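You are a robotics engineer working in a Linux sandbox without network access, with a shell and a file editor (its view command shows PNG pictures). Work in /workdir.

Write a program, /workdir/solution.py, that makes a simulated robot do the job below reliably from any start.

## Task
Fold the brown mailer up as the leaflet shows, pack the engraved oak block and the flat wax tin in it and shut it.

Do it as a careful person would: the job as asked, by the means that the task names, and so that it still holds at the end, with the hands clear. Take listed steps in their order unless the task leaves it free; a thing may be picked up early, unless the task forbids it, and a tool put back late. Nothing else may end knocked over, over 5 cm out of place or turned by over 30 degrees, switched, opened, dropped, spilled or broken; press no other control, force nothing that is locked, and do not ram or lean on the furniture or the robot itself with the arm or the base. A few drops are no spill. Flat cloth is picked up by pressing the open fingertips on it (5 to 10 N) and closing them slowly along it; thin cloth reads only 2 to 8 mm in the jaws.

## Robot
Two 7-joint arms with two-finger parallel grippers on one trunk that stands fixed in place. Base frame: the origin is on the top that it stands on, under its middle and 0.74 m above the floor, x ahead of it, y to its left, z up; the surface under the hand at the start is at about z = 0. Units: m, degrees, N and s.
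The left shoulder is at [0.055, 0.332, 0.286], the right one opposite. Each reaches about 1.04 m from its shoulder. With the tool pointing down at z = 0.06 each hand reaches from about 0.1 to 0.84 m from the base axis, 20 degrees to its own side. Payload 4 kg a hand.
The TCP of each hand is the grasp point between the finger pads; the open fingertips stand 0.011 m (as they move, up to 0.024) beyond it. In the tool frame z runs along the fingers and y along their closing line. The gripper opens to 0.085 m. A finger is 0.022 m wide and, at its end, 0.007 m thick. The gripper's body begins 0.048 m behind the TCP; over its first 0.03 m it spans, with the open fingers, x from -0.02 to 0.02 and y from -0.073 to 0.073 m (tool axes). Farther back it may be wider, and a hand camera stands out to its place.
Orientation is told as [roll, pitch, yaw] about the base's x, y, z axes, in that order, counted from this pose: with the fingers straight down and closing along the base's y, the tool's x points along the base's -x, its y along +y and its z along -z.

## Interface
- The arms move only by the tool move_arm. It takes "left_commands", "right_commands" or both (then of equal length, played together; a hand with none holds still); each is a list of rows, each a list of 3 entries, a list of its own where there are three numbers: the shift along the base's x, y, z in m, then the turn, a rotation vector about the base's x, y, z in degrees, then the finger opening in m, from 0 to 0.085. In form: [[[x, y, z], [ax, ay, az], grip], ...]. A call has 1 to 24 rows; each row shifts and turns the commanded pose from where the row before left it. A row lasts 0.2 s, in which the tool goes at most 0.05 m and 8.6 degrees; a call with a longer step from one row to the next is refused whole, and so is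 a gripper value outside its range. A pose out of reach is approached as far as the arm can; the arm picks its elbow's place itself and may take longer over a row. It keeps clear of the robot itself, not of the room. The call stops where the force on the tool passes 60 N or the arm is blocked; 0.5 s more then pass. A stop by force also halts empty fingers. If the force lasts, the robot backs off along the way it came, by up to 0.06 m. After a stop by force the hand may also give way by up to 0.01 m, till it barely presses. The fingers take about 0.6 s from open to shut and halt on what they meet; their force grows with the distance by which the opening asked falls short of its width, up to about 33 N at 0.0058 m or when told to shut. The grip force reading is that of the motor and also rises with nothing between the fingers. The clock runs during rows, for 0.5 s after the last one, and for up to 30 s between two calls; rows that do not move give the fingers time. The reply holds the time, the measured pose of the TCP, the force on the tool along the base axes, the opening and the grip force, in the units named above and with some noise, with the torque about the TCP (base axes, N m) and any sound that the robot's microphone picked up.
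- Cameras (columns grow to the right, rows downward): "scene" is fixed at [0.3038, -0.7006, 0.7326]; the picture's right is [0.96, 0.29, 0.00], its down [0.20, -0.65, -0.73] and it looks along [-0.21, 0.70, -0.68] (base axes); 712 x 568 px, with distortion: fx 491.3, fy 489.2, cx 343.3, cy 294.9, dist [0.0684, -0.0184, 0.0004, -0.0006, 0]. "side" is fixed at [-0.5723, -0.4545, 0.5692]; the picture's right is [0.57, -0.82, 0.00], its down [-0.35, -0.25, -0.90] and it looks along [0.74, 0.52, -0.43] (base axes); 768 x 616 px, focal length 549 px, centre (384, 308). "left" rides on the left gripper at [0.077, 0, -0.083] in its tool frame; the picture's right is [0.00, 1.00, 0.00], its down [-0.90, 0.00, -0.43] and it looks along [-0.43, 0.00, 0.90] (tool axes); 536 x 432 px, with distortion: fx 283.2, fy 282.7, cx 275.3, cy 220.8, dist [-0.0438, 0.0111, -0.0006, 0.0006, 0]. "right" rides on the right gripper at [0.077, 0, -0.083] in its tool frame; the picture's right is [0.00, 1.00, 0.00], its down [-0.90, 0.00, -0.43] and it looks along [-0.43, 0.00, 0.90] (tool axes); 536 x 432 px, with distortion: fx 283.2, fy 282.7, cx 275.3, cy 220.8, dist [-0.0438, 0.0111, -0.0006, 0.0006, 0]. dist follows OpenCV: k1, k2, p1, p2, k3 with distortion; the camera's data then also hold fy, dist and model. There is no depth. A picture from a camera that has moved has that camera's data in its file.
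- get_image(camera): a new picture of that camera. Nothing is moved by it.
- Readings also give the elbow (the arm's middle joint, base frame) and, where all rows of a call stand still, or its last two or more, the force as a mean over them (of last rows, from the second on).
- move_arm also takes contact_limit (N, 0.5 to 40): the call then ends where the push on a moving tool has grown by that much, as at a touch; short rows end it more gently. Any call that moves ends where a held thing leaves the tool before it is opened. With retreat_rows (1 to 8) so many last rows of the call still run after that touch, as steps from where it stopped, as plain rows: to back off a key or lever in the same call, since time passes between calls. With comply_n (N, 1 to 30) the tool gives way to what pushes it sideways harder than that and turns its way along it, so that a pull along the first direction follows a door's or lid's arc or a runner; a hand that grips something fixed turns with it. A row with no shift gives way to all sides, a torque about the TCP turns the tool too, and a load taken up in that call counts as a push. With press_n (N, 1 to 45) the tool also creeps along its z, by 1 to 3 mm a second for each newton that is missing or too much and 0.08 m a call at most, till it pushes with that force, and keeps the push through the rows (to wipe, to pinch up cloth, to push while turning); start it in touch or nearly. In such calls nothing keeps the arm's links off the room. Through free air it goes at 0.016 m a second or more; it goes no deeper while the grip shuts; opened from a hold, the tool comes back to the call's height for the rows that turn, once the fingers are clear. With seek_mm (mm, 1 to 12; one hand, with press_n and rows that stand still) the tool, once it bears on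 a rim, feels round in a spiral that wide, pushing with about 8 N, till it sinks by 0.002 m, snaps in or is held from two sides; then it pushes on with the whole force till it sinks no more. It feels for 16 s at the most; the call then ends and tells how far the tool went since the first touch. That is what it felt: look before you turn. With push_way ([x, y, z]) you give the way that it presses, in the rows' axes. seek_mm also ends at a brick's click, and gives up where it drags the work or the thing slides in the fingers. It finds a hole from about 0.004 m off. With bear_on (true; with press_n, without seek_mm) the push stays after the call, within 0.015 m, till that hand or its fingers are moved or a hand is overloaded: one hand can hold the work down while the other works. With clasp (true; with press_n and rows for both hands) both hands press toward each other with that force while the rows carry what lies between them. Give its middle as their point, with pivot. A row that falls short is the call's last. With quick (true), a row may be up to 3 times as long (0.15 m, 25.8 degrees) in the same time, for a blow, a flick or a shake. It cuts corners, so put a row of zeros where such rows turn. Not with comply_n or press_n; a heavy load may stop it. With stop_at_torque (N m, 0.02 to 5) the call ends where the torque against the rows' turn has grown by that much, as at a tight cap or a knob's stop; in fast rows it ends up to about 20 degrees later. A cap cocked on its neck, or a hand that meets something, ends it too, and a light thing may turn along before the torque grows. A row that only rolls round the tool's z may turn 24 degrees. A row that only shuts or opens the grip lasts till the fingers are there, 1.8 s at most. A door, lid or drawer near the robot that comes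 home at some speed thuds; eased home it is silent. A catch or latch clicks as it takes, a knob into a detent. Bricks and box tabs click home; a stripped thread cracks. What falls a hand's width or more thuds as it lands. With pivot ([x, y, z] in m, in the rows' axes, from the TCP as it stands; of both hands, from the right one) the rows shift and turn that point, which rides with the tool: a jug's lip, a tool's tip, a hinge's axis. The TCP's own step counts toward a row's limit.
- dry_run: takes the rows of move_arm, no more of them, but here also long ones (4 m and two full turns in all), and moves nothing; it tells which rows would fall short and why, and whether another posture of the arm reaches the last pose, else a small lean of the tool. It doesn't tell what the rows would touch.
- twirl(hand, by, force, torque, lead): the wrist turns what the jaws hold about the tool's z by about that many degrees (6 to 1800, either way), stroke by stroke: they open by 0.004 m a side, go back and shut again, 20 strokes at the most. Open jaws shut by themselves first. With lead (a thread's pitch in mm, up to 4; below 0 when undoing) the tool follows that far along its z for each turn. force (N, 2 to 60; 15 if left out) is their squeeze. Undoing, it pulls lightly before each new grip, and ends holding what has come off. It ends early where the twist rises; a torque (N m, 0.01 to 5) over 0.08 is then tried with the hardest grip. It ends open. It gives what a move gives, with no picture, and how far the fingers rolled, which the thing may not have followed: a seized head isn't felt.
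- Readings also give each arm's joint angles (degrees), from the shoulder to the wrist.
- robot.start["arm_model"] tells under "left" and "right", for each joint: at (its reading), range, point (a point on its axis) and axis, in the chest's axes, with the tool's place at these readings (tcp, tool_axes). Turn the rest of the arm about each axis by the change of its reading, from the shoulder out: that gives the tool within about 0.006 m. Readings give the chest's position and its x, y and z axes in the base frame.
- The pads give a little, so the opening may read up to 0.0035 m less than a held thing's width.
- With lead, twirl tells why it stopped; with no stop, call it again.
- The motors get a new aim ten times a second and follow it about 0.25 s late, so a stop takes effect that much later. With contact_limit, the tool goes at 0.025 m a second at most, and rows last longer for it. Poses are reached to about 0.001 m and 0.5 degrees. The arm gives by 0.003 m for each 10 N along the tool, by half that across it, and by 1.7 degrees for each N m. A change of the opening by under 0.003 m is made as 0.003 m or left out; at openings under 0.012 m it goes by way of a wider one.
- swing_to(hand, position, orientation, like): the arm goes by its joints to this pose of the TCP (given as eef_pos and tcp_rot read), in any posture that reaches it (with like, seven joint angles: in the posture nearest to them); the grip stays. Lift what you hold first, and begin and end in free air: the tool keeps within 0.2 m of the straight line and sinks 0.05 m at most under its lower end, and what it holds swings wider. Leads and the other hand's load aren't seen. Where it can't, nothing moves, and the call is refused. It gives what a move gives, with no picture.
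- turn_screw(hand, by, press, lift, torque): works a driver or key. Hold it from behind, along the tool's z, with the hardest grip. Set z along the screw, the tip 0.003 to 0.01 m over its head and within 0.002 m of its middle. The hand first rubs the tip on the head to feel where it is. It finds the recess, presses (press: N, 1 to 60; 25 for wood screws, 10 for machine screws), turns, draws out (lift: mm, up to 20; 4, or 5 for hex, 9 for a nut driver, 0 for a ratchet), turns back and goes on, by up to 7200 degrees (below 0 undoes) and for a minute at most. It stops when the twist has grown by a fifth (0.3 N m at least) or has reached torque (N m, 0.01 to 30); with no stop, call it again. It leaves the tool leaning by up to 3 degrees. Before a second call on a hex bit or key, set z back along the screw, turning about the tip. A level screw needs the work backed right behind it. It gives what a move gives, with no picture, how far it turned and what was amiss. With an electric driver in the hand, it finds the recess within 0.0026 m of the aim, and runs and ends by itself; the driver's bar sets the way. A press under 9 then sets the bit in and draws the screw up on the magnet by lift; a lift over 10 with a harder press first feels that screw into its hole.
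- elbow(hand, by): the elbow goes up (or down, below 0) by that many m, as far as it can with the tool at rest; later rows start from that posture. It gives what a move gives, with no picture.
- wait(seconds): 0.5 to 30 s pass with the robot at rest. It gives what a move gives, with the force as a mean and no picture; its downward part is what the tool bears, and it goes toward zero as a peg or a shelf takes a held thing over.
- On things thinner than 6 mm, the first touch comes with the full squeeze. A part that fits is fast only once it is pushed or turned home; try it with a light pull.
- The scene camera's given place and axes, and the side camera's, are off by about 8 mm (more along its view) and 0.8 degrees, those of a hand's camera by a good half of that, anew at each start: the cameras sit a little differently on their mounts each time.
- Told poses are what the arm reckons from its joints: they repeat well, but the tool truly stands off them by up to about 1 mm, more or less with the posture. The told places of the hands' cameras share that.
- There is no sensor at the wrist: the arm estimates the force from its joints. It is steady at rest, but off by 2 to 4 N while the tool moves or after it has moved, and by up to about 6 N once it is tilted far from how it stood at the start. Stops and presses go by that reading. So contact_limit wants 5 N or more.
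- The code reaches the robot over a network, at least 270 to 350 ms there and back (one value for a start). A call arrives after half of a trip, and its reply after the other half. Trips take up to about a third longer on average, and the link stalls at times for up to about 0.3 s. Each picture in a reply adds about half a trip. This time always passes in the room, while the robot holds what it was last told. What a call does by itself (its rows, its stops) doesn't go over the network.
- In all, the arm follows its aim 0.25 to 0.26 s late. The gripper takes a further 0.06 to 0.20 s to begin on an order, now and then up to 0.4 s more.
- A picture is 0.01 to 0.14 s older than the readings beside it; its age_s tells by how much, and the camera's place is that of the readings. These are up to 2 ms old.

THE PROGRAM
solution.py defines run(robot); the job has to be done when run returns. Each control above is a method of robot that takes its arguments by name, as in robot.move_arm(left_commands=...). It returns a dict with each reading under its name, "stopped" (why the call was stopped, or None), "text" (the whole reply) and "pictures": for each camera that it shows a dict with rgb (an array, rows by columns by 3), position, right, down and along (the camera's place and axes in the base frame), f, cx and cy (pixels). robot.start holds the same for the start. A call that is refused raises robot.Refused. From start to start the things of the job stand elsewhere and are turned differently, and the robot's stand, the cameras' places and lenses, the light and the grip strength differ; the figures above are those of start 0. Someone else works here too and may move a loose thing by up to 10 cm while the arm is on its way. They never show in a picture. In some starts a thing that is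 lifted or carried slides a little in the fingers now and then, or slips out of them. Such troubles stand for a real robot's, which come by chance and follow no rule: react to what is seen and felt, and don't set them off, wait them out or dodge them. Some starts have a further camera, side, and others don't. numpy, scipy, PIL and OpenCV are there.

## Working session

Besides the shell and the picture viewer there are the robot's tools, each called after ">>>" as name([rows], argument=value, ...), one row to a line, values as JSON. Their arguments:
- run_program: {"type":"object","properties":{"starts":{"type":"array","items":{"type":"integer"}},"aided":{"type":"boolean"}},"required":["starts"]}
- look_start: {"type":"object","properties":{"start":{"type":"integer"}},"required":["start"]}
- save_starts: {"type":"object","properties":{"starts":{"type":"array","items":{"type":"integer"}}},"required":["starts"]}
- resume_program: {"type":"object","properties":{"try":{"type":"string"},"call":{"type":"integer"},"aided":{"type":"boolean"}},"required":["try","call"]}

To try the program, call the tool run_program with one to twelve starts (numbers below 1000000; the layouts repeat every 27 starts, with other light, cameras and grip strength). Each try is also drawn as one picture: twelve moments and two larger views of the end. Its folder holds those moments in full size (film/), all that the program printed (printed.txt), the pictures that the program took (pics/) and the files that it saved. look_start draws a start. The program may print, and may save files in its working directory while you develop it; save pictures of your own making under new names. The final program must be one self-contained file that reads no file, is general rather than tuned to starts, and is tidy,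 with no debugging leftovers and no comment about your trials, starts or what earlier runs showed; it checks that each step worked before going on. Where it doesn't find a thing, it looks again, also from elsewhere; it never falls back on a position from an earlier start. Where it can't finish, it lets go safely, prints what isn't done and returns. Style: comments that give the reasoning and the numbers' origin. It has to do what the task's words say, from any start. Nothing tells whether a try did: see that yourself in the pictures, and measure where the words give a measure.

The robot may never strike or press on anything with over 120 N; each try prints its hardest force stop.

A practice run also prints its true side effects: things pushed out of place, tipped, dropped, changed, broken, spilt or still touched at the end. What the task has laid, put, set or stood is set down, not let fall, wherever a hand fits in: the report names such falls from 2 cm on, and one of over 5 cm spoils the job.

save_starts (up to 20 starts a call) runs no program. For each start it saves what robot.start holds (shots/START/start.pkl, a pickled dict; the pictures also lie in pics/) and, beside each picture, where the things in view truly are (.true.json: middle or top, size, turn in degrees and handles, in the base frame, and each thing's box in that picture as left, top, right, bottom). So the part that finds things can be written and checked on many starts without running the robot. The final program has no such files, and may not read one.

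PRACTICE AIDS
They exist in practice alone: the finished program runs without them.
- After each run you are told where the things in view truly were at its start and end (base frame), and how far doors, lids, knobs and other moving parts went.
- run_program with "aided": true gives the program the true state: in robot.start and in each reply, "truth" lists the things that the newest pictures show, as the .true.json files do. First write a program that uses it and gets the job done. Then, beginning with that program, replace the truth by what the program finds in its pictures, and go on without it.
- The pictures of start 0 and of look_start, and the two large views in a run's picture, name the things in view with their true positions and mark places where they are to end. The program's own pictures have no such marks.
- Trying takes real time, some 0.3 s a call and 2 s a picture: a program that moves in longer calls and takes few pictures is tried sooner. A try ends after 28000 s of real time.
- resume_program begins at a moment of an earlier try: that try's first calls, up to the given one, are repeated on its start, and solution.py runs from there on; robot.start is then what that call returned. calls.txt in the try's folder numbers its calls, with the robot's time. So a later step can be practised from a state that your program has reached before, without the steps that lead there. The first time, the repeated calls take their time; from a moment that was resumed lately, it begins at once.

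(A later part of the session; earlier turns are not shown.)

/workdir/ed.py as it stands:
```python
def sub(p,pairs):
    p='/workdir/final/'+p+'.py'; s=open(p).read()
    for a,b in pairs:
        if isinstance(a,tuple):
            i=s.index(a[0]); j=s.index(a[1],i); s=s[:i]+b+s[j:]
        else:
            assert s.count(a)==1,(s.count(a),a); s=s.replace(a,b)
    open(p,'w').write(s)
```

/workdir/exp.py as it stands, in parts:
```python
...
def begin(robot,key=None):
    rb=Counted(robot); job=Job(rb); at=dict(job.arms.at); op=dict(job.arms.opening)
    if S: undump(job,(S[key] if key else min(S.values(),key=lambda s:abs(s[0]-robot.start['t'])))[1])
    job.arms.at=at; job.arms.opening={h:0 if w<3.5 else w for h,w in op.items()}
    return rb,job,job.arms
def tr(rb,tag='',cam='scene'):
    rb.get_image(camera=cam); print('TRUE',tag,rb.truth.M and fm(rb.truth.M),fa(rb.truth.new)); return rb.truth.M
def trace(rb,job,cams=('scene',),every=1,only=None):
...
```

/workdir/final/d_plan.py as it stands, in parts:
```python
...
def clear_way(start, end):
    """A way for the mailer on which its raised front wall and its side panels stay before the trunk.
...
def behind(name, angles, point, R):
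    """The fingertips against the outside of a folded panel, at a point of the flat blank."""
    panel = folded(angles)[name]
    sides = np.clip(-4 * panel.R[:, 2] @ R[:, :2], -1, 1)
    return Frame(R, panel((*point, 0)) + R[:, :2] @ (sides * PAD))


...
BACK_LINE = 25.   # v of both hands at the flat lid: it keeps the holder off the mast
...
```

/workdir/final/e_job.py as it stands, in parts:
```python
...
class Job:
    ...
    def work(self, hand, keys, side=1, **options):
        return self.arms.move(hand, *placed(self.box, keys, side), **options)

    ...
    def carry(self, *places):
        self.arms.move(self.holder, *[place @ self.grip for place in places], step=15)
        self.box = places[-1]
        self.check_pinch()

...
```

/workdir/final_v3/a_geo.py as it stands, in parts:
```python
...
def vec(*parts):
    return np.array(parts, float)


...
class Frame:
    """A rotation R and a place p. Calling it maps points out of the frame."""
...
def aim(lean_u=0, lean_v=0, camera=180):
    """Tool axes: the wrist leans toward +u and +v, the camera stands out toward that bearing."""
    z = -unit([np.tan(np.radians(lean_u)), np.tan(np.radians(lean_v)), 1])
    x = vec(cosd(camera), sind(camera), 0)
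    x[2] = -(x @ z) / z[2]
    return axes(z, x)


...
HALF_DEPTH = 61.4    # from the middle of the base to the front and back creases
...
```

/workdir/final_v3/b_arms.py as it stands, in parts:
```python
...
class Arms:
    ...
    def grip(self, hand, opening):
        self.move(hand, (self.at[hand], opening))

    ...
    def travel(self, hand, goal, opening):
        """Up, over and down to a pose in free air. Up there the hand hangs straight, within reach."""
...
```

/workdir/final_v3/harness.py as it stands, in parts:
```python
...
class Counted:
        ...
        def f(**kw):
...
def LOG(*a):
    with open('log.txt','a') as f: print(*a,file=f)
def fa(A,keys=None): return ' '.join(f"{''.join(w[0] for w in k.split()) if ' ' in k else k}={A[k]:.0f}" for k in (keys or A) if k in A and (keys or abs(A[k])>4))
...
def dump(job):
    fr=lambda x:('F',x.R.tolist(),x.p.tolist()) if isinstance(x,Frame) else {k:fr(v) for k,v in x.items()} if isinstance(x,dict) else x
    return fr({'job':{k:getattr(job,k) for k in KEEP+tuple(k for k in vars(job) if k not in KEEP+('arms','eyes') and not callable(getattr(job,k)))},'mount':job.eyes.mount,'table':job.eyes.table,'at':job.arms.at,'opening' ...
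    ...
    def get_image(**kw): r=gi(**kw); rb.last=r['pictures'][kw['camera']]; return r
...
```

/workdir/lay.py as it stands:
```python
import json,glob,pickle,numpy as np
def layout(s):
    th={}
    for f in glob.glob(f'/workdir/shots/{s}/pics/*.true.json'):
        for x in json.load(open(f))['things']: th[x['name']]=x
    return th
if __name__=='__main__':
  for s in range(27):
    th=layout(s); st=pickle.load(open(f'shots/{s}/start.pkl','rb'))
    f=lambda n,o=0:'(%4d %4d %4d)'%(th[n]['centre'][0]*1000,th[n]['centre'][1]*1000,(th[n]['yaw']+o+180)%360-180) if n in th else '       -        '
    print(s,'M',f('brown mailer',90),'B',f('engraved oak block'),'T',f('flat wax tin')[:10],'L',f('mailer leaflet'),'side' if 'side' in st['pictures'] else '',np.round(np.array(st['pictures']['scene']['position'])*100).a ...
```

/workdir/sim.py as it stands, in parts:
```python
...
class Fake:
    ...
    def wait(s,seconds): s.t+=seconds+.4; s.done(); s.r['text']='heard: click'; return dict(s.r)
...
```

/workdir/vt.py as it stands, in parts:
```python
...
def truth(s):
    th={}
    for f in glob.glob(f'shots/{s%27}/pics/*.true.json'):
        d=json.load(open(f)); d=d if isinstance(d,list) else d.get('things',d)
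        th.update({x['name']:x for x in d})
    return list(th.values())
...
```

```bash
cd /workdir; sed -n 381,700p final/e_job.py
```

```text
            raise Trouble(f'{what} is not between the fingers')

    def raise_back(self):
        """A push on the lid only bends the lid's own hinge. But a pinched wing fixes the lid, and
        the back wall then has to follow like a crank."""
        self.clear_bench()
        back = self.angles.get('back', 0)
        self.hold_at('right', pinch_at(BACK_LINE, 90), back_stand(back))
        if back + self.angles.get('lid', 0) < 12:
            self.lift_lid()
            self.sweep_lid()
        elif back + self.angles['lid'] < 40:
            self.arms.travel('left', self.box @ pose(325, BACK_LINE, 240), 0)
            self.sweep_lid()
        slope = back + self.angles['lid']
        if slope < 40:
            raise Trouble('the lid did not come up')
        self.pinch_flap({'left': self.box @ crank_grip(back, slope)}, 130, 'the wing')
        self.angles['back'], self.loose = 45, ['front', 'back', 'lid']
        if back < 20:
            # At small angles the pull would tip the base up rather than fold the crease. So for the
            # first 60 degrees the holder spreads its fingers and bears on the base with the inner one.
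            spread = self.grip.shifted(36, 0, 0).at_height(CARD - shortfall(80) - 6)
            self.work('right', [(self.grip, 30), (spread.at_height(self.grip.p[2]), 80)], step=15)
            self.work('right', [spread], step=5)
            self.work('left', [crank_grip(angle, slope) for angle in (*np.linspace(back, 60, 7)[1:], 48, 38, 30)], step=10)
            self.work('right', [spread.at_height(self.grip.p[2]), (self.grip, 30)], step=15)
            self.arms.grip('right', 0)
            self.check_pinch()
            back = 30
        # The holder shifts the mailer as the lid comes up, so that the other hand stays within reach.
        angles = np.linspace(back, 143, 10)[1:]
        self.arms.play({'left': [back_stand(angle) @ crank_grip(angle, np.interp(angle, (back, 120), (slope, 90)))
                                 for angle in angles],
                        'right': [back_stand(angle) @ self.grip for angle in angles]}, step=12)
        self.box = FOLD_STAND
        self.arms.wait(3)
        self.work('left', [crank_grip(*fold) for fold in ((128, 90), (112, 90), (96, 88), (82, 82))], step=15)
        self.arms.grip('left', 40)
        self.arms.move('left', self.arms.at['left'].backed(125))
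        self.angles.update(back=72, lid=0)
        self.rest('left')
        self.measure(self.look('left'), [{'back': back, 'lid': slope - back}
                                         for back in range(0, 100, 6) for slope in range(24, 110, 6)])
        if self.angles['back'] < 60:
            raise Trouble('the back wall did not stay up')

    def crease_back(self):
        """The lid's weight pulls the back wall out by 10 degrees, so it is folded as far as it goes.

        The leaning hand pushes on the wall itself. The lid meets the holder and is bent back, out of
        the way of the next steps; the ears meet the flat side panels and are bent back too."""
        self.hold_at('right', pinch_at(BACK_LINE, 90), BACK_STAND)
        self.look('left', expect=20)
        u, _, z = folded(self.angles)['tuck']((TUCK_HINGE + 62, 0, 0))
        # The hand leans more than the lid does, or the tuck's edge would catch on the wrist.
        inward = [pose(u, BACK_LINE, z, lean, 0, 0) for u, z, lean in (
            (u + 75, z + 30, 5), (u + 70, z - 60, 14), (u / 2 + 110, z / 2 - 45, 30), (135, 36, 42))]
        arc = [behind('back', {'back': angle}, (HALF_DEPTH + 52, BACK_LINE),
                      aim(np.interp(angle, (70, 110, 174), (42, 35, 28)), 0, 0)) for angle in range(64, 175, 10)]
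        self.arms.travel('left', self.box @ inward[0], 0)
        self.work('left', inward[1:], step=25)
        self.work('left', arc, step=10)
        self.arms.wait(5)
        self.work('left', arc[-2:2:-1] + [pose(u, BACK_LINE, z, lean, 0, 0) for u, z, lean in (
            (120, 45, 36), (170, 45, 33), (235, 35, 20), (280, 45, 5), (285, 150, 0))], step=20)
        self.angles.update({'back': 84, 'lid': -42, 'left back ear': -38, 'right back ear': -38})
        self.rest('left')
        self.measure(self.look('left'), [{'back': back, 'lid': slope - back}
                                         for back in range(40, 96, 4) for slope in range(24, 100, 6)])
        if self.angles['back'] < 76:
            raise Trouble('the back wall leans out too far')

    def side_look(self, hand):
        return self.approach(hand, pose(-12, 135, 185, 0, 0, 90), SIDE[hand])

    def hold_for(self, hand, x, y):
        """The other hand takes the front wall, well away from the side where this one is to work."""
        side = SIDE[hand]
        self.hold_at(OTHER[hand], pinch_at(-45, -90).on_side(side), side_stand(side, x, y))

    def fold_ears(self, hand):
        arms, side = self.arms, SIDE[hand]
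        self.hold_for(hand, 205, 54)
        self.side_look(hand)
        arms.grip(hand, 0)
        arms.swing(hand, self.box @ FRONT_EAR[0].at_height(90).on_side(side))
        self.work(hand, FRONT_EAR, side, step=15)
        arms.wait(4)
        self.work(hand, FRONT_EAR[-2:3:-1] + [pose(-15, 135, 32, 0, 0, 30), pose(-10, 140, 100, 0, 0, 30)], side, step=20)
        for part, step in ((BACK_EAR[:4], 25), (BACK_EAR[4:], 15)):
            stands = [side_stand(side, *at) for at, _ in part]
            arms.play({hand: [eased(hand, stand @ key.on_side(side)) for stand, (_, key) in zip(stands, part)],
                       self.holder: [stand @ self.grip for stand in stands]}, step)
            self.box = stands[-1]
        arms.wait(4)
        away = [BACK_EAR[-2][1], BACK_EAR[-3][1], pose(0, 140, 40, 5, 15, 55), pose(-10, 150, 130, 5, 10, 55)]
        arms.move(hand, *[eased(hand, key) for key in placed(self.box, away, side)], step=20)
        self.check_pinch()
        ears = (f'{hand} front ear', f'{hand} back ear')
        self.angles.update(dict.fromkeys(ears, 85))
        views = self.side_look(hand)
        for ear in ears:
            self.measure(views, [{ear: angle} for angle in (-20, 0, 30, 85)])
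        if min(self.angles[ear] for ear in ears) < 85:
            raise Trouble('an ear did not stay in')

    def roll_wall(self, hand):
        arms, side = self.arms, SIDE[hand]
        self.hold_for(hand, 232, 66)
        self.side_look(hand)
        arms.clicks = 0
        # The holder tips the mailer up, so that the fingers get under the side panel.
        arms.grip(hand, 0)
        outside = pose(-8, 280, 12, 20, 32, 80)
        arms.swing(hand, self.box @ outside.at_height(110).on_side(side))
        self.work(hand, [outside], side)
        held = arms.at[self.holder]
        arms.move(self.holder, held.shifted(6, 0, 38), step=10)
        self.work(hand, [outside.shifted(0, -10, -3), outside.shifted(0, -37, -3)], side, step=10)
        arms.play({self.holder: [held], hand: placed(self.box, SIDE_WALL[:1], side)}, step=10)
        self.work(hand, SIDE_WALL[1:], side, step=13)
        # The outer pad stays on the outer wall while the inner one draws the inner wall to it.
        for opening in (30, 24, 18, 0):
            self.work(hand, [(pose(0, 106 - max(opening, 10) / 2, 16, 0, 0, 0), opening)], side)
        # The pads drag the inner wall down, till its tabs find their slots.
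        self.work(hand, [pose(0, 101, 6, 0, 0, 0)], side, step=3)
        arms.grip(hand, 40)
        self.work(hand, [pose(0, 101, 90, 0, 0, 0)], side)
        # A push on top, 4 mm past the touch, sends the two tabs into their slots.
        arms.grip(hand, 0)
        self.work(hand, [pose(0, 98, 76, 0, 0, 0)], side)
        self.work(hand, [pose(0, 98, 66, 0, 0, 0)], side, step=3)
        arms.wait(2)
        self.work(hand, [pose(0, 98, 130, 0, 0, 0)], side)
        if not arms.clicks:
            raise Trouble('its tabs did not click home')
        self.angles.update({f'{hand} outer': 90, f'{hand} top': 82, f'{hand} inner': 98, f'{hand} front ear': 90,
                            f'{hand} back ear': 90, 'front': 90, 'back': 88})
        self.loose = ['lid']

    def hold_by_the_right(self):
        """A shallow pinch, over what is packed, leaning out of the other hand's way."""
        self.hold_at('right', pinch_at(-55, 90, z=35, lean_v=-10), TUCK_STAND)

    def stand_lid(self, radius):
        """Pushes the lid 14 degrees past upright, from behind its far end; it springs back to upright."""
        self.rest('left')
        self.look('left')
        now = vec(self.angles['back'], min(self.angles['lid'] - 6, -10))
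        keys = [pose(*folded({'back': back, 'lid': lid})['lid']((LID_HINGE + radius, 60, 0)) + (11, 0, -22))
                for back, lid in np.linspace(now, (90, 16), 8)]
        self.arms.travel('left', self.box @ keys[0].shifted(8, 0, 0).at_height(280), 0)
        self.work('left', [keys[0].shifted(8, 0, 0)] + keys, step=15)
        self.arms.wait(3)
        clear = keys[-1].shifted(radius / 3, 0, 0)
        self.work('left', [clear, clear.shifted(10, 0, 60)], step=20)
        self.rest('left')
        self.angles.update(back=88, lid=0)
        self.measure(self.look('left'), [{'lid': angle} for angle in range(-50, 20, 3)])
        if self.angles['lid'] < -15:
            raise Trouble('the lid did not stay upright')

    def stand_lid_first(self):
        self.hold_by_the_right()
        self.stand_lid(LID + 63)

    def crease_wings(self):
        """Both at once, so that their pulls cancel and the box needs no holder."""
        self.leave_at(BOX_STAND)
        self.rest()
        self.look()
        lid = self.angles['lid']
        self.pinch_flap({hand: self.box @ wing_grip(lid, 0).on_side(side) for hand, side in SIDE.items()}, 125, 'a wing')
        self.both([wing_grip(lid * (1 - wing / 105), wing) for wing in range(15, 106, 15)])
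        self.arms.wait(3)
        self.both([wing_grip(0, wing) for wing in (90, 75, 62)])
        self.both([(wing_grip(0, 62), 30)])
        self.both([wing_grip(0, 62).backed(125)])
        self.rest()
        wings = ('left wing', 'right wing')
        self.angles.update({'lid': 0, **dict.fromkeys(wings, 60)})
        views = self.look()
        for wing in wings:
            self.measure(views, [{wing: angle} for angle in range(0, 90, 10)])
        if min(self.angles[wing] for wing in wings) < 40:
            raise Trouble('a wing did not keep its crease')

    def crease_tuck(self):
        """The lid is drawn back as the tuck is rolled forward, so that the hand stays nearly upright."""
        self.hold_by_the_right()
        self.rest('left')
        self.look('left', expect=20)
        self.pinch_flap({'left': self.box @ tuck_grip(self.angles['lid'], 0)}, 75, 'the tuck')
        self.work('left', [tuck_grip(*key) for key in ((-20, 20), (-40, 40), (-58, 58), (-62, 75), (-62, 92), (-62, 108))],
                  step=15)
        self.arms.wait(3)
        self.work('left', [tuck_grip(-50, 86), tuck_grip(-36, 63)])
        self.arms.grip('left', 40)
        self.work('left', [tuck_grip(-36, 63).backed(55)])
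        self.rest('left')
        self.angles.update(lid=-25, tuck=55)
        self.measure(self.look('left'), [{'tuck': angle} for angle in range(0, 90, 5)])
        if self.angles['tuck'] < 35:
            raise Trouble('the tuck did not keep its crease')

    def stand_lid_again(self):
        self.hold_by_the_right()
        self.stand_lid(LID)
        self.leave_at(BOX_STAND)

    def lower_lid(self):
        """Each hand holds a wing square to the lid and brings it down inside the side wall. There
        the wings' friction keeps the lid about half shut, if it is let back slowly."""
        self.rest()
        self.look()
        start, opening = corner_hold(-3, 60, 8, 26, 84)
        for hand, side in SIDE.items():
            self.arms.travel(hand, self.box @ start.shifted(8, 55, 55).on_side(side), 85)
        self.look(expect=20)
        self.both([(start.shifted(*by), opening) for by in ((8, 55, 55), (4, 28, 10), (2, 4, 0))], step=15)
        self.both([corner_hold(*key) for key in (
            (0, 80, 8, 26, 84), (0, 99, 8, 26, 84), (10, 99, 8, 25, 84), (20, 99, 8, 24, 84), (30, 99, 10, 23, 85),
            (40, 99, 12, 22, 86), (50, 99, 14, 22, 87), (65, 97, 17, 22, 91))], step=8)
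        self.arms.wait(3)
        self.both([corner_hold(65, 84, 17, 22, 91)], step=8)
        self.both([corner_hold(lid, 84, 15, 22, 91) for lid in range(58, 29, -7)], step=3)
        last = corner_hold(30, 84, 15, 22, 91)[0]
        self.both([last.shifted(15, 60, 15), last.shifted(15, 80, 60)], step=20)
        self.rest()
        self.box = self.box @ flat(-9, 0)   # the push on the lid slides the box
        self.angles.update({'lid': 44, 'left wing': 88, 'right wing': 88})
        self.measure(self.look(), [{'lid': angle} for angle in range(-10, 70, 3)])
        if self.angles['lid'] < 33:
            raise Trouble('the wings did not stay inside the walls')

    def tuck_in(self):
        """One hand backs the box. The other bends the tuck under and leads it behind the front wall."""
        self.approach('left', pose(100, 20, 140, 12, 0, 0))
        self.work('left', [(pose(85, 20, 45, 15, 0, 0), 80), pose(69, 20, 40, 15, 0, 0)], step=15)
        keys = [nose_hold(*key) for key in (
            (45, 70, 48, 92, 4), (46, 80, 48, 92, 4), (47, 92, 48, 90, 4), (48, 105, 47, 84, 3), (49, 118, 46, 80),
            (58, 118, 40, 78), (64, 114, 34, 78), (70, 108, 26, 80), (75, 104, 17, 84))]
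        self.arms.travel('right', self.box @ keys[0][0].shifted(0, 0, 50), keys[0][1])
        self.work('right', keys, step=10)
        last, opening = keys[-1]
        self.work('right', [(last.shifted(*(-8 * last.R[:, 1])), opening + 16)])
        self.work('right', [last.shifted(-12, 0, 30)], step=5)
        over = pose(-30, 0, 150, -10, 0, 90)
        self.work('right', [over])
        self.arms.grip('right', 0)
        self.work('right', [over.at_height(69)], step=12)
        self.arms.wait(4)
        self.work('right', [over])
        self.work('left', [pose(95, 20, 150, 15, 0, 0)])
        self.rest()
        self.angles.update(lid=90, tuck=90)
        self.measure(self.look(), [{'lid': lid, 'tuck': tuck} for lid in range(90, 29, -5) for tuck in (90, 50)])
        if self.angles['lid'] < 85 or self.angles['tuck'] < 90:
            raise Trouble('the lid did not stay shut')

    # ------------------------------------------------------------ the whole

    def back_off(self):
        """Opens the fingers, draws them back the way they point, and lifts the hands clear."""
        self.holder = None
        for hand in SIDE:
            if self.arms.at[hand].p[2] < LANE - 40:
                if 1.2 < self.arms.width(hand) < 20:
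                    self.arms.grip(hand, 35)
                self.arms.move(hand, self.arms.at[hand].backed(90), step=20)
        self.rest()

    def steps(self):
        return [('find the mailer, the block and the tin', self.find_things),
                ('raise the front wall', self.raise_front),
                ('raise the back wall', self.raise_back),
                ('crease the back wall', self.crease_back),
                ('fold in the left ears', lambda: self.fold_ears('left')),
                ('fold in the right ears', lambda: self.fold_ears('right')),
                ('roll the right wall over', lambda: self.roll_wall('right')),
                ('roll the left wall over', lambda: self.roll_wall('left')),
                ('pack the block', lambda: self.pack('block')),
                ('pack the tin', lambda: self.pack('tin')),
                ('stand the lid upright', self.stand_lid_first),
                ('crease the wings', self.crease_wings),
                ('crease the tuck', self.crease_tuck),
                ('stand the lid upright again', self.stand_lid_again),
                ('lower the lid with its wings inside', self.lower_lid),
                ('tuck the lid in', self.tuck_in)]

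    def attempt(self, what, step):
        """Tries a step up to four times, with a fresh look after each trouble."""
        for self.troubles in range(4):
            try:
                if self.troubles and self.box:
                    self.look()
                step()
                return True
            except Trouble as trouble:
                print(f'Trying to {what}: {trouble}.')
            try:
                self.back_off()
            except Trouble as trouble:
                print(f'Backing off: {trouble}.')
        return False


def run(robot):
    job = Job(robot)
    steps = job.steps()
    for index, (what, step) in enumerate(steps):
        if not job.attempt(what, step):
            print('Not done: ' + '; '.join(what for what, _ in steps[index:]) + '.')
            return
    print('The mailer is folded, packed and shut.')
```

```bash
cd /workdir; grep -n -A6 "^BACK_EAR" final_v1/d_plan.py; cat runs/066_start13/log.txt | cut -c1-230
```

```text
178:BACK_EAR = [((x, y), pose(*key)) for x, y, *key in (
179-    (195, 50, 60, 210, 100, 14, 20, 70), (168, 38, 120, 200, 60, 3, 36, 100), (168, 38, 120, 185, 18, 0, 40, 100),
180-    (168, 38, 120, 122, 16, 0, 40, 100), (188, 47, 98, 134, 18, 0, 40, 98), (208, 55, 77, 142, 20, 3, 39, 92),
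181-    (226, 63, 52, 143, 24, 7, 34, 78), (232, 66, 32, 132, 28, 8, 28, 62), (232, 66, 20, 113, 31, 5, 22, 60),
182-    (232, 66, 19, 93, 32, 2, 16, 60), (232, 66, 29, 69, 32, 0, 12, 60))]
183-# The path of the side panel's free end as its three creases fold together, with the opening: shut
184-# fingers lift it upright, then the inner finger rolls it over while the outer one backs the wall.
== 3 call 45 t 314.7
1 c48 r[-62  31   5] F[ 0  0 -1] g3 (148.6,132.6,27.0) back=73 front=89
2 c52 l[201  24 180] F[-1 -2  3] g0 r[-62  31   5] F[ 0  0 -1] g3 (148.6,132.6,27.0) back=73 front=89
3 c54 l[176  23  74] F[-1 -1  2] g0 r[-61  31   5] F[0 0 0] g3 (148.6,132.6,27.0) back=73 front=89
4 c56 l[134  24  36] F[0 0 3] g0 r[-62  31   5] F[0 0 0] g3 (148.7,132.8,27.0) back=73 front=89
5 c58 l[93 24 40] F[3 0 2] g0 r[-62  31   5] F[0 0 0] g3 (148.7,132.8,27.0) back=73 front=89
6 c60 l[87 23 44] F[2 0 1] g0 r[-61  31   5] F[-1  0 -1] g3 (148.2,132.8,27.0) back=74 front=89
7 c62 l[77 24 46] F[1 0 1] g0 r[-61  31   5] F[-1  0  0] g3 (148.2,132.5,27.0) back=84 front=89
8 c64 l[69 24 46] F[ 1 -1  2] g0 r[-62  31   5] F[-1  1 -1] g3 (148.2,132.5,27.0) back=93 front=89
9 c66 l[60 24 46] F[ 4 -2  2] g0 r[-62  31   4] F[-1  0 -1] g3 (148.2,132.5,27.0) back=103 front=90
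10 c68 l[52 24 43] F[ 3 -1  2] g0 r[-62  31   5] F[-3 -1 -1] g3 (148.2,131.8,27.0) back=113 front=90 lid=-3
11 c70 l[44 24 39] F[5 1 3] g0 r[-62  32   5] F[-3 -1 -2] g3 (148.2,131.8,27.0) back=123 front=90 lid=-16
12 c72 l[38 24 35] F[5 0 6] g0 r[-61  30   4] F[-3 -1 -1] g3 (146.8,131.3,26.0) back=131 front=90 lid=-27
13 c74 l[33 24 32] F[11  2  4] g0 r[-61  31   4] F[-8  0 -2] g3 (143.8,129.3,26.0) back=137 front=90 lbe=-3 lid=-36 rbe=-3
14 c76 l[30 24 30] F[18  3 15] g0 r[-61  31   4] F[-14  -2  -1] g3 (141.3,127.1,26.0) back=142 front=91 lbe=-10 lid=-45 rbe=-10
   call 77 force {'left': array([22.1, 12.5, 22.4]), 'right': array([-13.9, -10.3,  -0.5])}
15 c78 l[27 23 27] F[25  2 22] g0 r[-61  31   4] F[-17  -3   0] g3 (138.8,125.6,26.0) back=146 front=91 lbe=-21 lid=-54 rbe=-21
   call 79 force {'left': array([26.5, 13.5, 41.9]), 'right': array([-14. , -10.1,   0.1])}
16 c80 l[25 24 23] F[30  1 42] g0 r[-61  31   4] F[-17  -3   0] g3 (138.8,125.6,26.0) back=151 front=91 lbe=-33 lid=-62 rbe=-33
   call 81 force {'left': array([18.4, 11.2, 24. ]), 'right': array([-14.1, -10.3,  -0.1])}
17 c83 l[12 24 24] F[ 7 -2  9] g0 r[-62  31   4] F[-10   0   0] g3 (143.8,129.1,26.0) back=158 front=90 lbe=-68 lid=-71 rbe=-68
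18 c85 l[13 24 29] F[ 2 -1  6] g0 r[-61  30   4] F[-3  0 -1] g3 (147.8,132.1,26.0) back=153 front=89 lbe=-56 lid=-62 rbe=-56
19 c87 l[22 25 32] F[1 2 3] g0 r[-62  31   5] F[-1  0 -1] g3 (149.0,132.3,27.0) back=145 front=89 lbe=-36 lid=-48 rbe=-36
20 c89 l[35 24 34] F[ 1 -1  4] g0 r[-61  31   4] F[-1  0  0] g3 (148.2,132.5,27.0) back=135 front=89 lbe=-36 lid=-32 rbe=-36
21 c91 l[43 24 39] F[ 1 -1  2] g0 r[-61  31   4] F[-2  0  0] g3 (148.2,132.3,27.0) back=124 front=89 lbe=-36 lid=-25 rbe=-36
22 c93 l[50 24 43] F[ 2 -2  3] g0 r[-61  31   4] F[-2  0 -1] g3 (148.2,132.5,27.0) back=115 front=89 lbe=-36 lid=-25 rbe=-36
23 c95 l[60 24 46] F[0 0 3] g0 r[-61  31   4] F[ 0  0 -1] g3 (148.2,132.3,27.0) back=104 front=89 lbe=-36 lid=-25 rbe=-36
24 c97 l[68 25 46] F[-1  0  2] g0 r[-62  31   5] F[0 0 0] g3 (148.7,132.5,27.0) back=95 front=89 lbe=-36 lid=-24 rbe=-36
25 c99 l[121  24  44] F[0 1 2] g0 r[-61  31   5] F[ 0  1 -1] g3 (148.2,132.5,27.0) back=89 front=89 lbe=-36 lid=-23 rbe=-36
26 c101 l[170  24  45] F[-1 -1  2] g0 r[-62  31   5] F[0 1 0] g3 (148.6,132.4,27.0) back=87 front=89 lbe=-36 lid=-23
27 c103 l[236  24  35] F[-1  0  3] g0 r[-61  31   5] F[-1  0  0] g3 (148.2,132.4,27.0) back=86 front=89 lbe=-36 lid=-23
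28 c105 l[280  24  44] F[-1 -2  2] g0 r[-61  31   5] F[-2  1 -1] g3 (148.2,132.4,27.0) back=85 front=89 lbe=-36 lid=-23
29 c107 l[285  24 150] F[ 1 -2  2] g0 r[-61  31   5] F[ 0  1 -1] g3 (148.2,132.4,27.0) back=84 front=89 lbe=-36 lid=-23
30 c110 r[-61  31   5] F[0 1 0] g3 (148.4,132.4,27.0) back=83 front=89 lbe=-36 lid=-23
== 4 call 113 t 387.2
== 5 call 146 t 483.7
== 6 call 178 t 577.5
1 c180 l[-62  42   5] F[ 0 -1  3] g3 r[ -11 -138  185] F[-1  1  0] g85 (231.2,69.0,0.0) back=78 lbe=70 rbe=67 rfe=83 rw=70
2 c182 l[-62  42   5] F[ 0 -1  3] g3 r[ -11 -138  185] F[-1  1  0] g85 (231.2,69.0,0.0) back=78 lbe=70 rbe=67 rfe=83 rw=70
3 c184 l[-62  42   5] F[ 0 -1  3] g3 r[ -11 -138  185] F[-1  1  0] g85 (231.2,69.0,0.0) back=78 lbe=70 rbe=67 rfe=83 rw=70
4 c186 l[-62  42   5] F[ 0 -1  3] g3 r[ -11 -138  185] F[-1  1  0] g85 (231.2,69.0,0.0) back=78 lbe=70 rbe=67 rfe=83 rw=70
5 c188 l[-62  42   5] F[ 0 -1  3] g3 r[ -11 -138  185] F[-1  1  0] g85 (231.2,69.0,0.0) back=78 lbe=70 rbe=67 rfe=83 rw=70
6 c190 l[-62  42   5] F[0 0 3] g3 r[ -11 -138  185] F[-1  1  0] g85 (231.2,69.0,0.0) back=78 lbe=70 rbe=67 rfe=83 rw=70
7 c192 l[-62  42   5] F[0 0 3] g3 r[ -11 -138  185] F[-1  0  0] g85 (231.2,69.0,0.0) back=78 lbe=70 rbe=67 rfe=83 rw=70
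8 c194 l[-61  42   5] F[ 0 -1  3] g3 r[ -11 -137  185] F[-1  0  0] g85 (230.8,68.2,0.0) back=78 lbe=70 rbe=67 rfe=83 rw=70
9 c200 l[-61  42   5] F[-1  1  3] g3 r[ -11 -137  185] F[0 0 0] g0 (230.8,68.2,0.0) back=79 lbe=70 rbe=66 rfe=83 rw=70
10 c203 l[-62  43   5] F[-1  0  2] g3 r[  -7 -282   12] F[ 1  2 -2] g0 (231.2,68.0,0.0) back=80 lbe=70 rbe=66 rfe=83
11 c205 l[-59  42  43] F[ 2 -1  1] g3 r[ -11 -282   12] F[ 0  2 -2] g0 (234.2,68.0,0.0) back=80 lbe=70 rbe=66 rfe=83
12 c207 l[-58  43  43] F[ 2 -1  1] g3 r[ -10 -272    9] F[ 0  0 -2] g0 (233.8,68.0,0.0) back=80 lbe=70 rbe=66 rfe=83
13 c209 l[-59  42  43] F[1 2 1] g3 r[ -10 -247    9] F[ 0 -2 -2] g0 (233.6,70.4,0.0) back=80 lbe=70 rbe=66 rfe=83
14 c211 l[-61  42   6] F[-1  0  5] g3 r[ -13 -226   30] F[-1  0 -2] g0 (231.6,69.8,1.0) back=80 lbe=70 rbe=66 rfe=83 ri=9 ro=15 rt=10
15 c213 l[-62  43   6] F[-1  0  5] g3 r[  -9 -203   63] F[ 0  0 -1] g0 (231.4,68.6,0.0) back=78 lbe=70 rbe=67 rfe=83 ri=10 ro=32 rt=11 rw=70
16 c215 l[-61  43   6] F[ 1 -1  5] g3 r[  -2 -177   85] F[ 0  0 -2] g0 (231.8,69.4,1.0) back=73 lbe=70 rbe=74 rfe=86 ri=7 ro=51 rt=8 rw=70
17 c217 l[-62  42   6] F[ 0 -1  4] g3 r[   1 -145  104] F[ 0  0 -2] g0 (231.2,68.8,0.0) back=72 lbe=70 rbe=82 rfe=88 ri=6 ro=69 rt=7 rw=70
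18 c219 l[-62  42   6] F[ 1 -1  4] g3 r[   1 -110  112] F[-1  0 -2] g0 (231.4,69.0,0.0) back=72 lbe=70 rbe=88 rfe=89 ri=4 ro=87 rt=5 rw=70
19 c221 l[-61  43   5] F[-1  1  3] g3 r[ -1 -86 105] F[ 1 -2  0] g20 (231.2,70.0,1.0) back=72 lbe=70 rbe=92 rfe=90 ri=14 ro=90 rt=23 rw=70
20 c223 l[-61  43   5] F[ 0 -1  2] g3 r[ -2 -81  80] F[-1  1  1] g50 (231.8,69.4,1.0) back=73 lbe=70 rbe=97 rfe=90 ri=14 ro=90 rt=51 rw=70
21 c225 l[-62  42   5] F[ 0 -1  1] g3 r[  0 -81  55] F[0 2 2] g67 (231.8,69.0,0.0) back=73 lbe=70 rbe=94 rfe=89 ri=33 ro=88 rt=57 rw=70
22 c227 l[-62  42   5] F[1 0 0] g3 r[  1 -83  38] F[0 1 3] g58 (231.4,69.0,0.0) back=73 lbe=70 rbe=92 rfe=90 ri=78 ro=89 rt=40 rw=70
23 c229 l[-62  42   5] F[ 2 -2 -2] g3 r[  2 -85  35] F[ 0  2 12] g47 (231.4,68.4,0.0) back=74 lbe=70 rbe=90 rfe=90 ri=99 ro=89 rt=32 rw=74
   call 230 force {'left': array([ 2. , -2.9, -1.6]), 'right': array([-2.3, -0.9, 33.2])}
24 c231 l[-62  42   5] F[ 2 -3 -2] g3 r[  3 -82  26] F[-2 -1 33] g46 (231.4,68.4,0.0) back=74 lbe=70 rbe=89 rfe=90 ri=108 ro=89 rt=30 rw=108
25 c233 l[-61  42   5] F[ 2 -5 -2] g3 r[  3 -83  25] F[-2  6 15] g44 (231.4,66.8,0.0) back=75 lbe=70 rbe=89 rfe=90 ri=110 ro=89 rt=31 rw=119
26 c235 l[-62  42   5] F[ 2 -6 -1] g3 r[  3 -83  24] F[ 0 10 15] g44 (231.8,65.6,0.0) back=76 lbe=70 rbe=89 rfe=90 ri=110 ro=89 rt=32 rw=119
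27 c237 l[-61  43   5] F[ 2 -8  0] g3 r[  3 -85  23] F[-1 12 11] g41 (231.8,63.0,0.0) back=77 lbe=70 rbe=89 rfe=90 ri=111 ro=89 rt=34 rw=119
28 c239 l[-62  42   5] F[  3 -12  -1] g3 r[  3 -86  21] F[-2 11  8] g38 (232.4,60.0,-1.0) back=78 lbe=70 rbe=89 rfe=90 ri=113 ro=90 rt=37 rw=119
29 c241 l[-61  42   5] F[  4 -11  -2] g3 r[  3 -91  17] F[-3  2 26] g29 (232.4,60.8,-1.0) back=79 lbe=70 rbe=90 rfe=90 ri=116 ro=90 rt=45 rw=113
30 c243 l[-61  43   5] F[ 1 -4  3] g3 r[  3 -95  16] F[-2  0  3] g41 (230.8,67.0,0.0) back=80 lbe=70 rbe=89 rfe=90 ri=110 ro=89 rt=48 rw=104
31 c245 l[-62  43   5] F[-1 -2  2] g3 r[   1 -103   90] F[-1  0 -1] g40 (230.8,67.8,0.0) back=80 lbe=70 rbe=78 rfe=86 ri=68 ro=49 rt=29 rw=70
32 c247 l[-62  43   5] F[ 0 -1  2] g3 r[   1 -103   91] F[-1 -2  1] g8 (230.8,68.0,0.0) back=80 lbe=70 rbe=77 rfe=86 ri=68 ro=46 rt=29 rw=70
33 c249 l[-62  44   5] F[-1  0  2] g3 r[   0 -100   77] F[-1 -3  3] g7 (231.2,67.2,0.0) back=80 lbe=70 rbe=74 rfe=85 ri=80 ro=39 rt=38 rw=70
34 c251 l[-62  42   5] F[ 1 -3  1] g3 r[  1 -96  76] F[-3 -1 22] g0 (231.2,67.4,0.0) back=80 lbe=70 rbe=78 rfe=86 ri=85 ro=41 rt=33 rw=70
   call 253 move_arm: stopped in row 2 (right hand): the held thing left the tool; the commanded pose is now the measured one []
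35 c255 l[-62  43   5] F[ 0 -2  2] g3 r[  1 -99 130] F[-1 -1 -1] g0 (230.8,67.8,0.0) back=80 lbe=70 rbe=74 rfe=85 ri=68 ro=38 rt=29 rw=70
36 c256 l[-62  43   5] F[ 0 -2  2] g3 r[  1 -99 130] F[-1 -1 -1] g0 (230.8,67.8,0.0) back=80 lbe=70 rbe=74 rfe=85 ri=68 ro=38 rt=29 rw=70
```

```bash
cd /workdir; cat sim.py; sed -n 1,200p runs/032_start0/solution.py | grep -n "def run" ; awk '/^def run/,0' runs/032_start0/solution.py; awk '/^def run/,0' runs/028_start0/solution.py
```

```text
"""offline: kinematic fake with perfect perception"""
import sys,time,pickle; sys.path.insert(0,'/workdir')
from lay import layout
for f in('a_geo','b_arms','c_eyes','d_plan','e_job','dbg'): exec(open(f'/workdir/final/{f}.py').read())
class Fake:
    class Refused(Exception): pass
    def __init__(s,n):
        s.start=dict(pickle.load(open(f'/workdir/shots/{n}/start.pkl','rb'))); s.start['text']=''; s.r=dict(s.start); s.job=None; s.bad={}; s.t=0; s.leaf=None; s.step=''
    def pose(s,h): return Frame(Rotation.from_euler('xyz',s.r[h+'_tcp_rot'],degrees=True).as_matrix()@DOWN,vec(*s.r[h+'_eef_pos'])*1000)
    def put(s,h,T):
        s.r[h+'_tcp_rot']=Rotation.from_matrix(T.R@DOWN).as_euler('xyz',degrees=True); s.r[h+'_eef_pos']=T.p/1000
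        tip=T.backed(-TIP); s.r[h+'_elbow']=arm_balls(h,tip)[-1,:3]/1000
        g=s.g.get(h,85); B=arm_balls(h,tip,g); o=OTHER[h]; span=np.linalg.norm(from_shoulder(h,tip))
        m={'near':span-250,'far':715-span,'trunk':gap(B,TRUNK),'other':gap(B,arm_balls(o,s.pose(o).backed(-TIP),s.g.get(o,85)))-5,'wall':505-(B[:,0]+B[:,3]).max()}
        for i,x in enumerate(vec(175,126,175,175,175,117,175)-abs(posture(h,tip))): m['j%d'%(i+1)]=x
        if s.leaf:
            q=s.leaf.inverse()(B[:,:3]); k=(abs(q[:,0])<210+B[:,3]*.7)&(q[:,2]<265+B[:,3])
            if k.any(): m['leaf']=((-96+.5*q[k,2]-q[k,1])*.894-B[k,3]).min()
        for k,x in m.items():
            key=(s.step,h[0],k)
            if x<0 and x<s.bad.get(key,(0,))[0]: s.bad[key]=(round(x),np.round(tip.p))
    g={}
    def done(s,txt=''): s.r['stopped']=txt or None; s.r['text']=''; return dict(s.r)
    def move_arm(s,contact_limit=None,**kw):
        n=len(next(iter(kw.values()))); s.t+=.2*n+.9
        for i in range(n):
            for k,rows in kw.items():
                h=k[:-9]; d,rv,g=rows[i]; assert np.linalg.norm(d)<=.05 and np.linalg.norm(rv)<=8.6,(d,rv)
                T=s.pose(h); s.g={**s.g,h:g*1000}; T=Frame(turn(rv)@T.R,T.p+vec(*d)*1000); s.put(h,T)
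                s.r[h+'_grip_width']=g or (s.w/1000)
                if contact_limit in(7,) and T.backed(-TIP).p[2]<2: return s.done(f'stopped in row {i+1}')
        return s.done()
    w=3
    def swing_to(s,hand,position,orientation,like):
        s.t+=2.6; s.put(hand,Frame(Rotation.from_euler('xyz',orientation,degrees=True).as_matrix()@DOWN,vec(*position)*1000)); return s.done()
    def wait(s,seconds): s.t+=seconds+.4; s.done(); s.r['text']='heard: click'; return dict(s.r)
def sim(n,verbose=False,jit=0):
    th=layout(n); M=Truth(None).take(list(th.values())); rb=Fake(n); job=Job(rb); rng=np.random.default_rng(jit)
    at=lambda x:flat(x['centre'][0]*1000,x['centre'][1]*1000,x['yaw'])
    if jit: M=flat(*(M.p[:2]+rng.uniform(-40,40,2)),M.yaw+rng.uniform(-10,10))
    if 'mailer leaflet' in th: rb.leaf=at(th['mailer leaflet'])
    log=[]; truth={'block':at(th['engraved oak block']),'tin':at(th['flat wax tin'])}
    def find():
        job.box=M; job.items=dict(truth)
        X,Y=np.meshgrid(*(PLAN_CORNER[i]+CELL*np.arange(PLAN_SIZE[i]) for i in(0,1)),indexing='ij')
        if abs(M.yaw)<90:
            job.table=(X>-60)&(X<480)&((Y<400)&(Y>-780) if M.p[1]<0 else (Y<720)&(Y>-440))
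            if rb.leaf: q=rb.leaf.inverse()(np.stack([X,Y,X*0],-1)); job.table&=~((abs(q[...,0])<210)&(q[...,1]>-96))
            else: job.table&=~((X>330)&(Y<-30))
        else: job.table=(X>-50)&(X<300+(Y+430)*.07)&((Y<500)&(Y>-700) if M.p[1]<0 else (Y<780)&(Y>-430))
        job.table&=(np.hypot(X,Y)>60)&(np.hypot(X-60,abs(Y)-330)>60); job.rest()
    job.find_things=find; job.eyes.view=lambda h:None; job.eyes.follow_mailer=lambda v,p,a,l:(p,a)
    job.eyes.find_item=lambda name,v,m:job.items[name] or truth[name]
    def measure(v,o):
        if len(o)==23: job.angles.update(lid=54)
    job.measure=measure
    tr=job.transfer
    def transfer(name,goals,leans,into):
        rb.w=ITEM_WIDTH[name]; t=time.time(); r=tr(name,goals,leans,into); rb.w=3; log.append(f"{name}>{'box' if into and r else r and np.round(r.p[:2])}"); return r
    job.transfer=transfer
    for nm in('draw_blank','pinch'):
        def w(*a,f=getattr(job,nm),nm=nm):
            if nm!='pinch' or job.holder!=a[0]: log.append('cage' if not a else f'p{a[0][0]}{a[1].p[1]:.0f}')
            return f(*a)
        setattr(job,nm,w)
    t=time.time()
    for what,step in job.steps():
        rb.step=what[:22]
        try: step()
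        except Trouble as e: log.append(f'!!{what}: {e}'); break
    print(n,fm(M),' '.join(log),round(rb.t),f'cpu{time.time()-t:.0f}',flush=True)
    return rb.bad
if __name__=='__main__':
    from multiprocessing import Pool
    S=list(map(int,sys.argv[1:])) or range(27); allb={}
    with Pool(2) as p:
        for n,b in zip(S,p.map(sim,S)):
            for k,v in b.items(): allb.setdefault(k,[]).append((v[0],n,v[1]))
    for k,v in allb.items(): v.sort(key=lambda x:x[0]); print(k,v[0],len(v))
def run(robot):
    r=Rig(robot); T=Truth(r); M=stand(1,232,66)
    r.go('left',M,(0,101,90)); seat(r,T,'left',M,1)
    r.transit('left',WORLD,(300,250,150),aim(0,0,60),high=150)
    G=M.inverse()@r.at['right']; M=carry(r,'right',G,stand(-1,205,30))
    let_go(r,'right',M,1); r.transit('right',WORLD,(260,-160,150),aim(0,0,-60),0,high=150); M=T('released','scene'); T('','left')
    G=pinch_front(r,'left',M,-1); st(r,M,'left')
    ears(r,T,-1,G); settle(r,'right'); M=side_wall(r,T,-1,G); seat(r,T,'right',M,-1)
    r.transit('right',WORLD,(260,-160,150),aim(0,0,-60),0,high=150); T('end','scene'); robot.wait(seconds=1)
def run(robot):
    r=Rig(robot); T=Truth(r); M=flat(154.4,134.6,24); h='left'; o='right'
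    r.path(h,M,[((235,0,35),aim(20,0,0)),((285,0,45),aim(0,0,0)),((285,0,290),)]); settle(r,h,Frame(aim(0,0,20),(330,250,250)))
    r.go(o,M,(-30,0,60)); r.sync(o); r.go(o,M,(-30,0,100)); M=T('free',o)
    G=pinch_front(r,o,M,1); st(r,M,o); M=T('pinched',o); G=M.inverse()@r.at[o]
    M=ears(r,T,1,G); settle(r,h); robot.wait(seconds=.5); side_wall(r,T,1,G)
```

```bash
cd /workdir; cat > e8.py <<'EOF'
from ed import sub
sub('d_plan',[(("    (168, 38, 120, 122, 16, 0, 40, 100)","# The path of the side"),
"""    (168, 38, 120, 122, 16, 0, 40, 100), (188, 47, 98, 134, 18, 0, 40, 98), (208, 55, 77, 142, 20, 3, 39, 92),
    (226, 63, 52, 143, 24, 7, 34, 78), (232, 66, 32, 132, 28, 8, 28, 62), (232, 66, 20, 113, 31, 5, 22, 60),
    (232, 66, 19, 93, 32, 2, 16, 60), (232, 66, 29, 69, 32, 0, 12, 60))]
""")])
sub('e_job',[(("        arc = [behind('back'","        self.work('left', arc[-2:2:-1]"),
"""        arc = [behind('back', {'back': angle}, (HALF_DEPTH + 56, BACK_LINE),
                      aim(np.interp(angle, (70, 110), (42, 35)), 0, 0)) for angle in (*range(63, 164, 10), 169, 175)]
        self.arms.travel('left', self.box @ inward[0], 0)
        self.work('left', inward[1:], step=25)
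        # The ears give way only slowly, so the last degrees are taken with pauses.
        for keys in (arc[:-2], arc[-2:-1], arc[-1:]):
            self.work('left', keys, step=10)
            self.arms.wait(3)
        self.work('right', [Frame(aim(8, 0, 90), self.grip.p)])
        self.arms.wait(7)
        self.work('right', [self.grip])
"""),
("            self.carry(stand)\n","            self.carry(*clear_way(self.box, stand)[1:])\n")])
EOF
python3 e8.py; python3 sim.py 13 0 5 | cut -c1-220
cat > x1.py <<'EOF'
def save(rb,job,k): pickle.dump((rb.t,dump(job)),open(f'state_{k}.pkl','wb')); LOG(f'== {k} call',rb.n,'t',rb.t)
def run(robot):
    rb,job,a=begin(robot)
    play=a.play
    def go(f,*x):
        try: f(*x)
        except Trouble as e: print(e)
        a.play=play; print({k:round(v) for k,v in job.angles.items()}); tr(rb)
    job.hold_at=lambda *x:None
    w=a.wait
    def w2(s): w(s); LOG('wait',s,'c',rb.n,job.box.R.T@vec(*a.reply['left_force'])); rb.get_image(camera='scene'); LOG(fa(rb.truth.new))
    a.wait=w2
    go(job.crease_back); save(rb,job,4); del job.hold_at
    go(job.fold_ears,'left'); save(rb,job,5)
    go(job.fold_ears,'right'); save(rb,job,6)
    trace(rb,job,('scene',),only=('back','lid','right'))
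    go(job.roll_wall,'right')
EOF
python3 exp.py x1.py 066_start13:3
```

```text
0 (201.3,154.9,-9.0) tin>[272. 484.] cage pr25 pr-45 pl45 pr-45 block>box tin>box pr-55 pr-55 842 cpu6
13 (171.0,139.4,-167.0) block>[160. 568.] pr25 pr-45 pl45 pr-45 block>box tin>box pr-55 pr-55 820 cpu7
5 (173.4,-80.4,178.0) block>[ 216. -552.] tin>[ 104. -580.] pr25 pr-45 pl45 pr-45 block>box tin>box pr-55 pr-55 842 cpu7
('crease the back wall', 'l', 'wall') (0, 13, array([259., 214.,  36.])) 3
('fold in the left ears', 'r', 'trunk') (-10, 13, array([124.,  23.,   5.])) 3
('crease the tuck', 'l', 'other') (-7, 13, array([359.,  85., 144.])) 3
```

>>> resume_program(try="066_start13", call=105, aided=true)

```text
start 13: the program ran to its end; ended at 636 s after 172 calls; force stops 0; side effects: sample mailer front is still touched; picture: runs/067_start13/film.png
truly, at the start (base frame, m): brown mailer middle [0.171, 0.139, 0.002], turned 103.0 degrees; engraved oak block middle [0.059, -0.208, 0.01], turned 34.0 degrees; brown mailer inside top [0.167, 0.139, 0.003], turned 103.0 degrees; flat wax tin middle [0.314, 0.508, 0.01], turned 35.0 degrees; brown mailer left front ear middle [0.292, 0.037, 0.002], turned to -0.0 degrees (shut 90.0, open 0.0); brown mailer left wall top middle [0.211, -0.03, 0.002], turned to 0.0 degrees (shut 90.0, open 0.0); brown mailer left outer wall middle [0.203, 0.006, 0.002], turned to 0.0 degrees (shut 90.0, open 0.0); brown mailer left inner wall middle [0.22, -0.065, 0.002], turned to 0.0 degrees (shut 90.0, open 0.0); brown mailer front wall middle [0.263, 0.162, 0.002], turned to 0.0 degrees (shut 90.0, open 0.0); brown mailer left back ear middle [0.109, -0.006, 0.002], turned to 0.0 degrees (shut 90.0, open 0.0);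 brown mailer right front ear middle [0.232, 0.285, 0.002], turned to -0.0 degrees (shut 90.0, open 0.0); brown mailer back wall middle [0.078, 0.117, 0.002], turned to -0.0 degrees (shut 90.0, open 0.0); brown mailer right outer wall middle [0.139, 0.273, 0.002], turned to 0.0 degrees (shut 90.0, open 0.0); brown mailer left lid wing middle [0.014, -0.018, 0.002], turned to 0.0 degrees (shut 90.0, open 0.0); brown mailer right wall top middle [0.13, 0.309, 0.002], turned to 0.0 degrees (shut 90.0, open 0.0)
truly, at the end (base frame, m): brown mailer middle [0.231, 0.068, 0.002], turned -90.0 degrees; engraved oak block middle [0.162, 0.57, 0.01], turned 45.0 degrees; brown mailer inside top [0.235, 0.068, 0.003], turned -90.0 degrees; flat wax tin middle [0.314, 0.508, 0.01], turned 35.0 degrees; brown mailer front wall middle [0.169, 0.068, 0.035], turned to 89.8 degrees (shut 90.0, open 0.0); brown mailer left front ear middle [0.197, 0.17, 0.034], turned to 84.8 degrees (shut 90.0, open 0.0); brown mailer right wall top middle [0.231, -0.033, 0.069], turned to 80.4 degrees (shut 90.0, open 0.0); brown mailer right lid wing middle [0.336, -0.05, 0.113], turned to -1.2 degrees (shut 90.0, open 0.0); brown mailer left back ear middle [0.266, 0.172, 0.035], turned to 80.5 degrees (shut 90.0, open 0.0); brown mailer left outer wall middle [0.231, 0.205, 0.002], turned to 0.2 degrees (shut 90.0, open 0.0); brown mailer right inner wall middle [0.231, -0.029, 0.037], turned to 98.9 degrees (shut 90.0, open 0.0); brown mailer right outer wall middle [0.231, -0.036, 0.035], turned to 89.7 degrees (shut 90.0, open 0.0); brown mailer right back ear middle [0.266, -0.033, 0.035], turned to 89.5 degrees (shut 90.0, open 0.0); brown mailer right front ear middle [0.197, -0.032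, 0.034], turned to 89.6 degrees (shut 90.0, open 0.0); brown mailer back wall middle [0.294, 0.068, 0.035], turned to 87.9 degrees (shut 90.0, open 0.0); brown mailer left wall top middle [0.231, 0.241, 0.002], turned to 0.8 degrees (shut 90.0, open 0.0)
truly, parts that move: brown mailer left front ear turns from 90 (shut) to 0 (open) degrees: -0 at the start, -0 to 146.3 on the way, 84.8 at the end; brown mailer left wall top turns from 90 (shut) to 0 (open) degrees: 0 at the start, 0 to 1.1 on the way, 0.8 at the end; brown mailer left outer wall turns from 90 (shut) to 0 (open) degrees: 0 at the start, -0.3 to 0.6 on the way, 0.2 at the end; brown mailer left inner wall turns from 90 (shut) to 0 (open) degrees: 0 at the start, 0 to 1 on the way, 0.8 at the end; brown mailer front wall turns from 90 (shut) to 0 (open) degrees: 0 at the start, 0 to 104 on the way, 89.8 at the end; brown mailer left back ear turns from 90 (shut) to 0 (open) degrees: 0 at the start, -77.6 to 139.5 on the way, 80.5 at the end; brown mailer right front ear turns from 90 (shut) to 0 (open) degrees: -0 at the start, -0 to 142.4 on the way, 89.6 at the end; brown mailer back wall turns from 90 (shut) to 0 (open) degrees: -0 at the start, -0.6 to 161.8 on the way, 87.9 at the end
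{'front': 89, 'lid': -44, 'back': 92, 'left back ear': -38, 'right back ear': -38}
TRUE  (148.2,133.0,27.0) front=89 back=89 lbe=-44 lid=-39 rbe=-44
an ear did not stay in
{'front': 88, 'lid': -43, 'back': 78, 'left back ear': 85, 'right back ear': -38, 'left front ear': 30}
TRUE  (231.8,-64.0,0.0) front=90 back=73 lfe=85 lw=64 rbe=-44 lbe=81 lid=-40
an ear did not stay in
{'front': 88, 'lid': -40, 'back': 81, 'left back ear': 85, 'right back ear': 85, 'left front ear': 30, 'right front ear': 30}
TRUE  (231.2,67.8,0.0) front=90 lfe=85 lbe=81 back=81 rfe=83 rbe=83 lw=64
{'front': 90, 'lid': -40, 'back': 88, 'left back ear': 85, 'right back ear': 90, 'left front ear': 30, 'right front ear': 90, 'right outer': 90, 'right top': 82, 'right inner': 98}
TRUE  (230.8,67.8,0.0) front=90 lfe=85 rt=80 lbe=80 ri=99 ro=90 rbe=90 rfe=90 back=88
```

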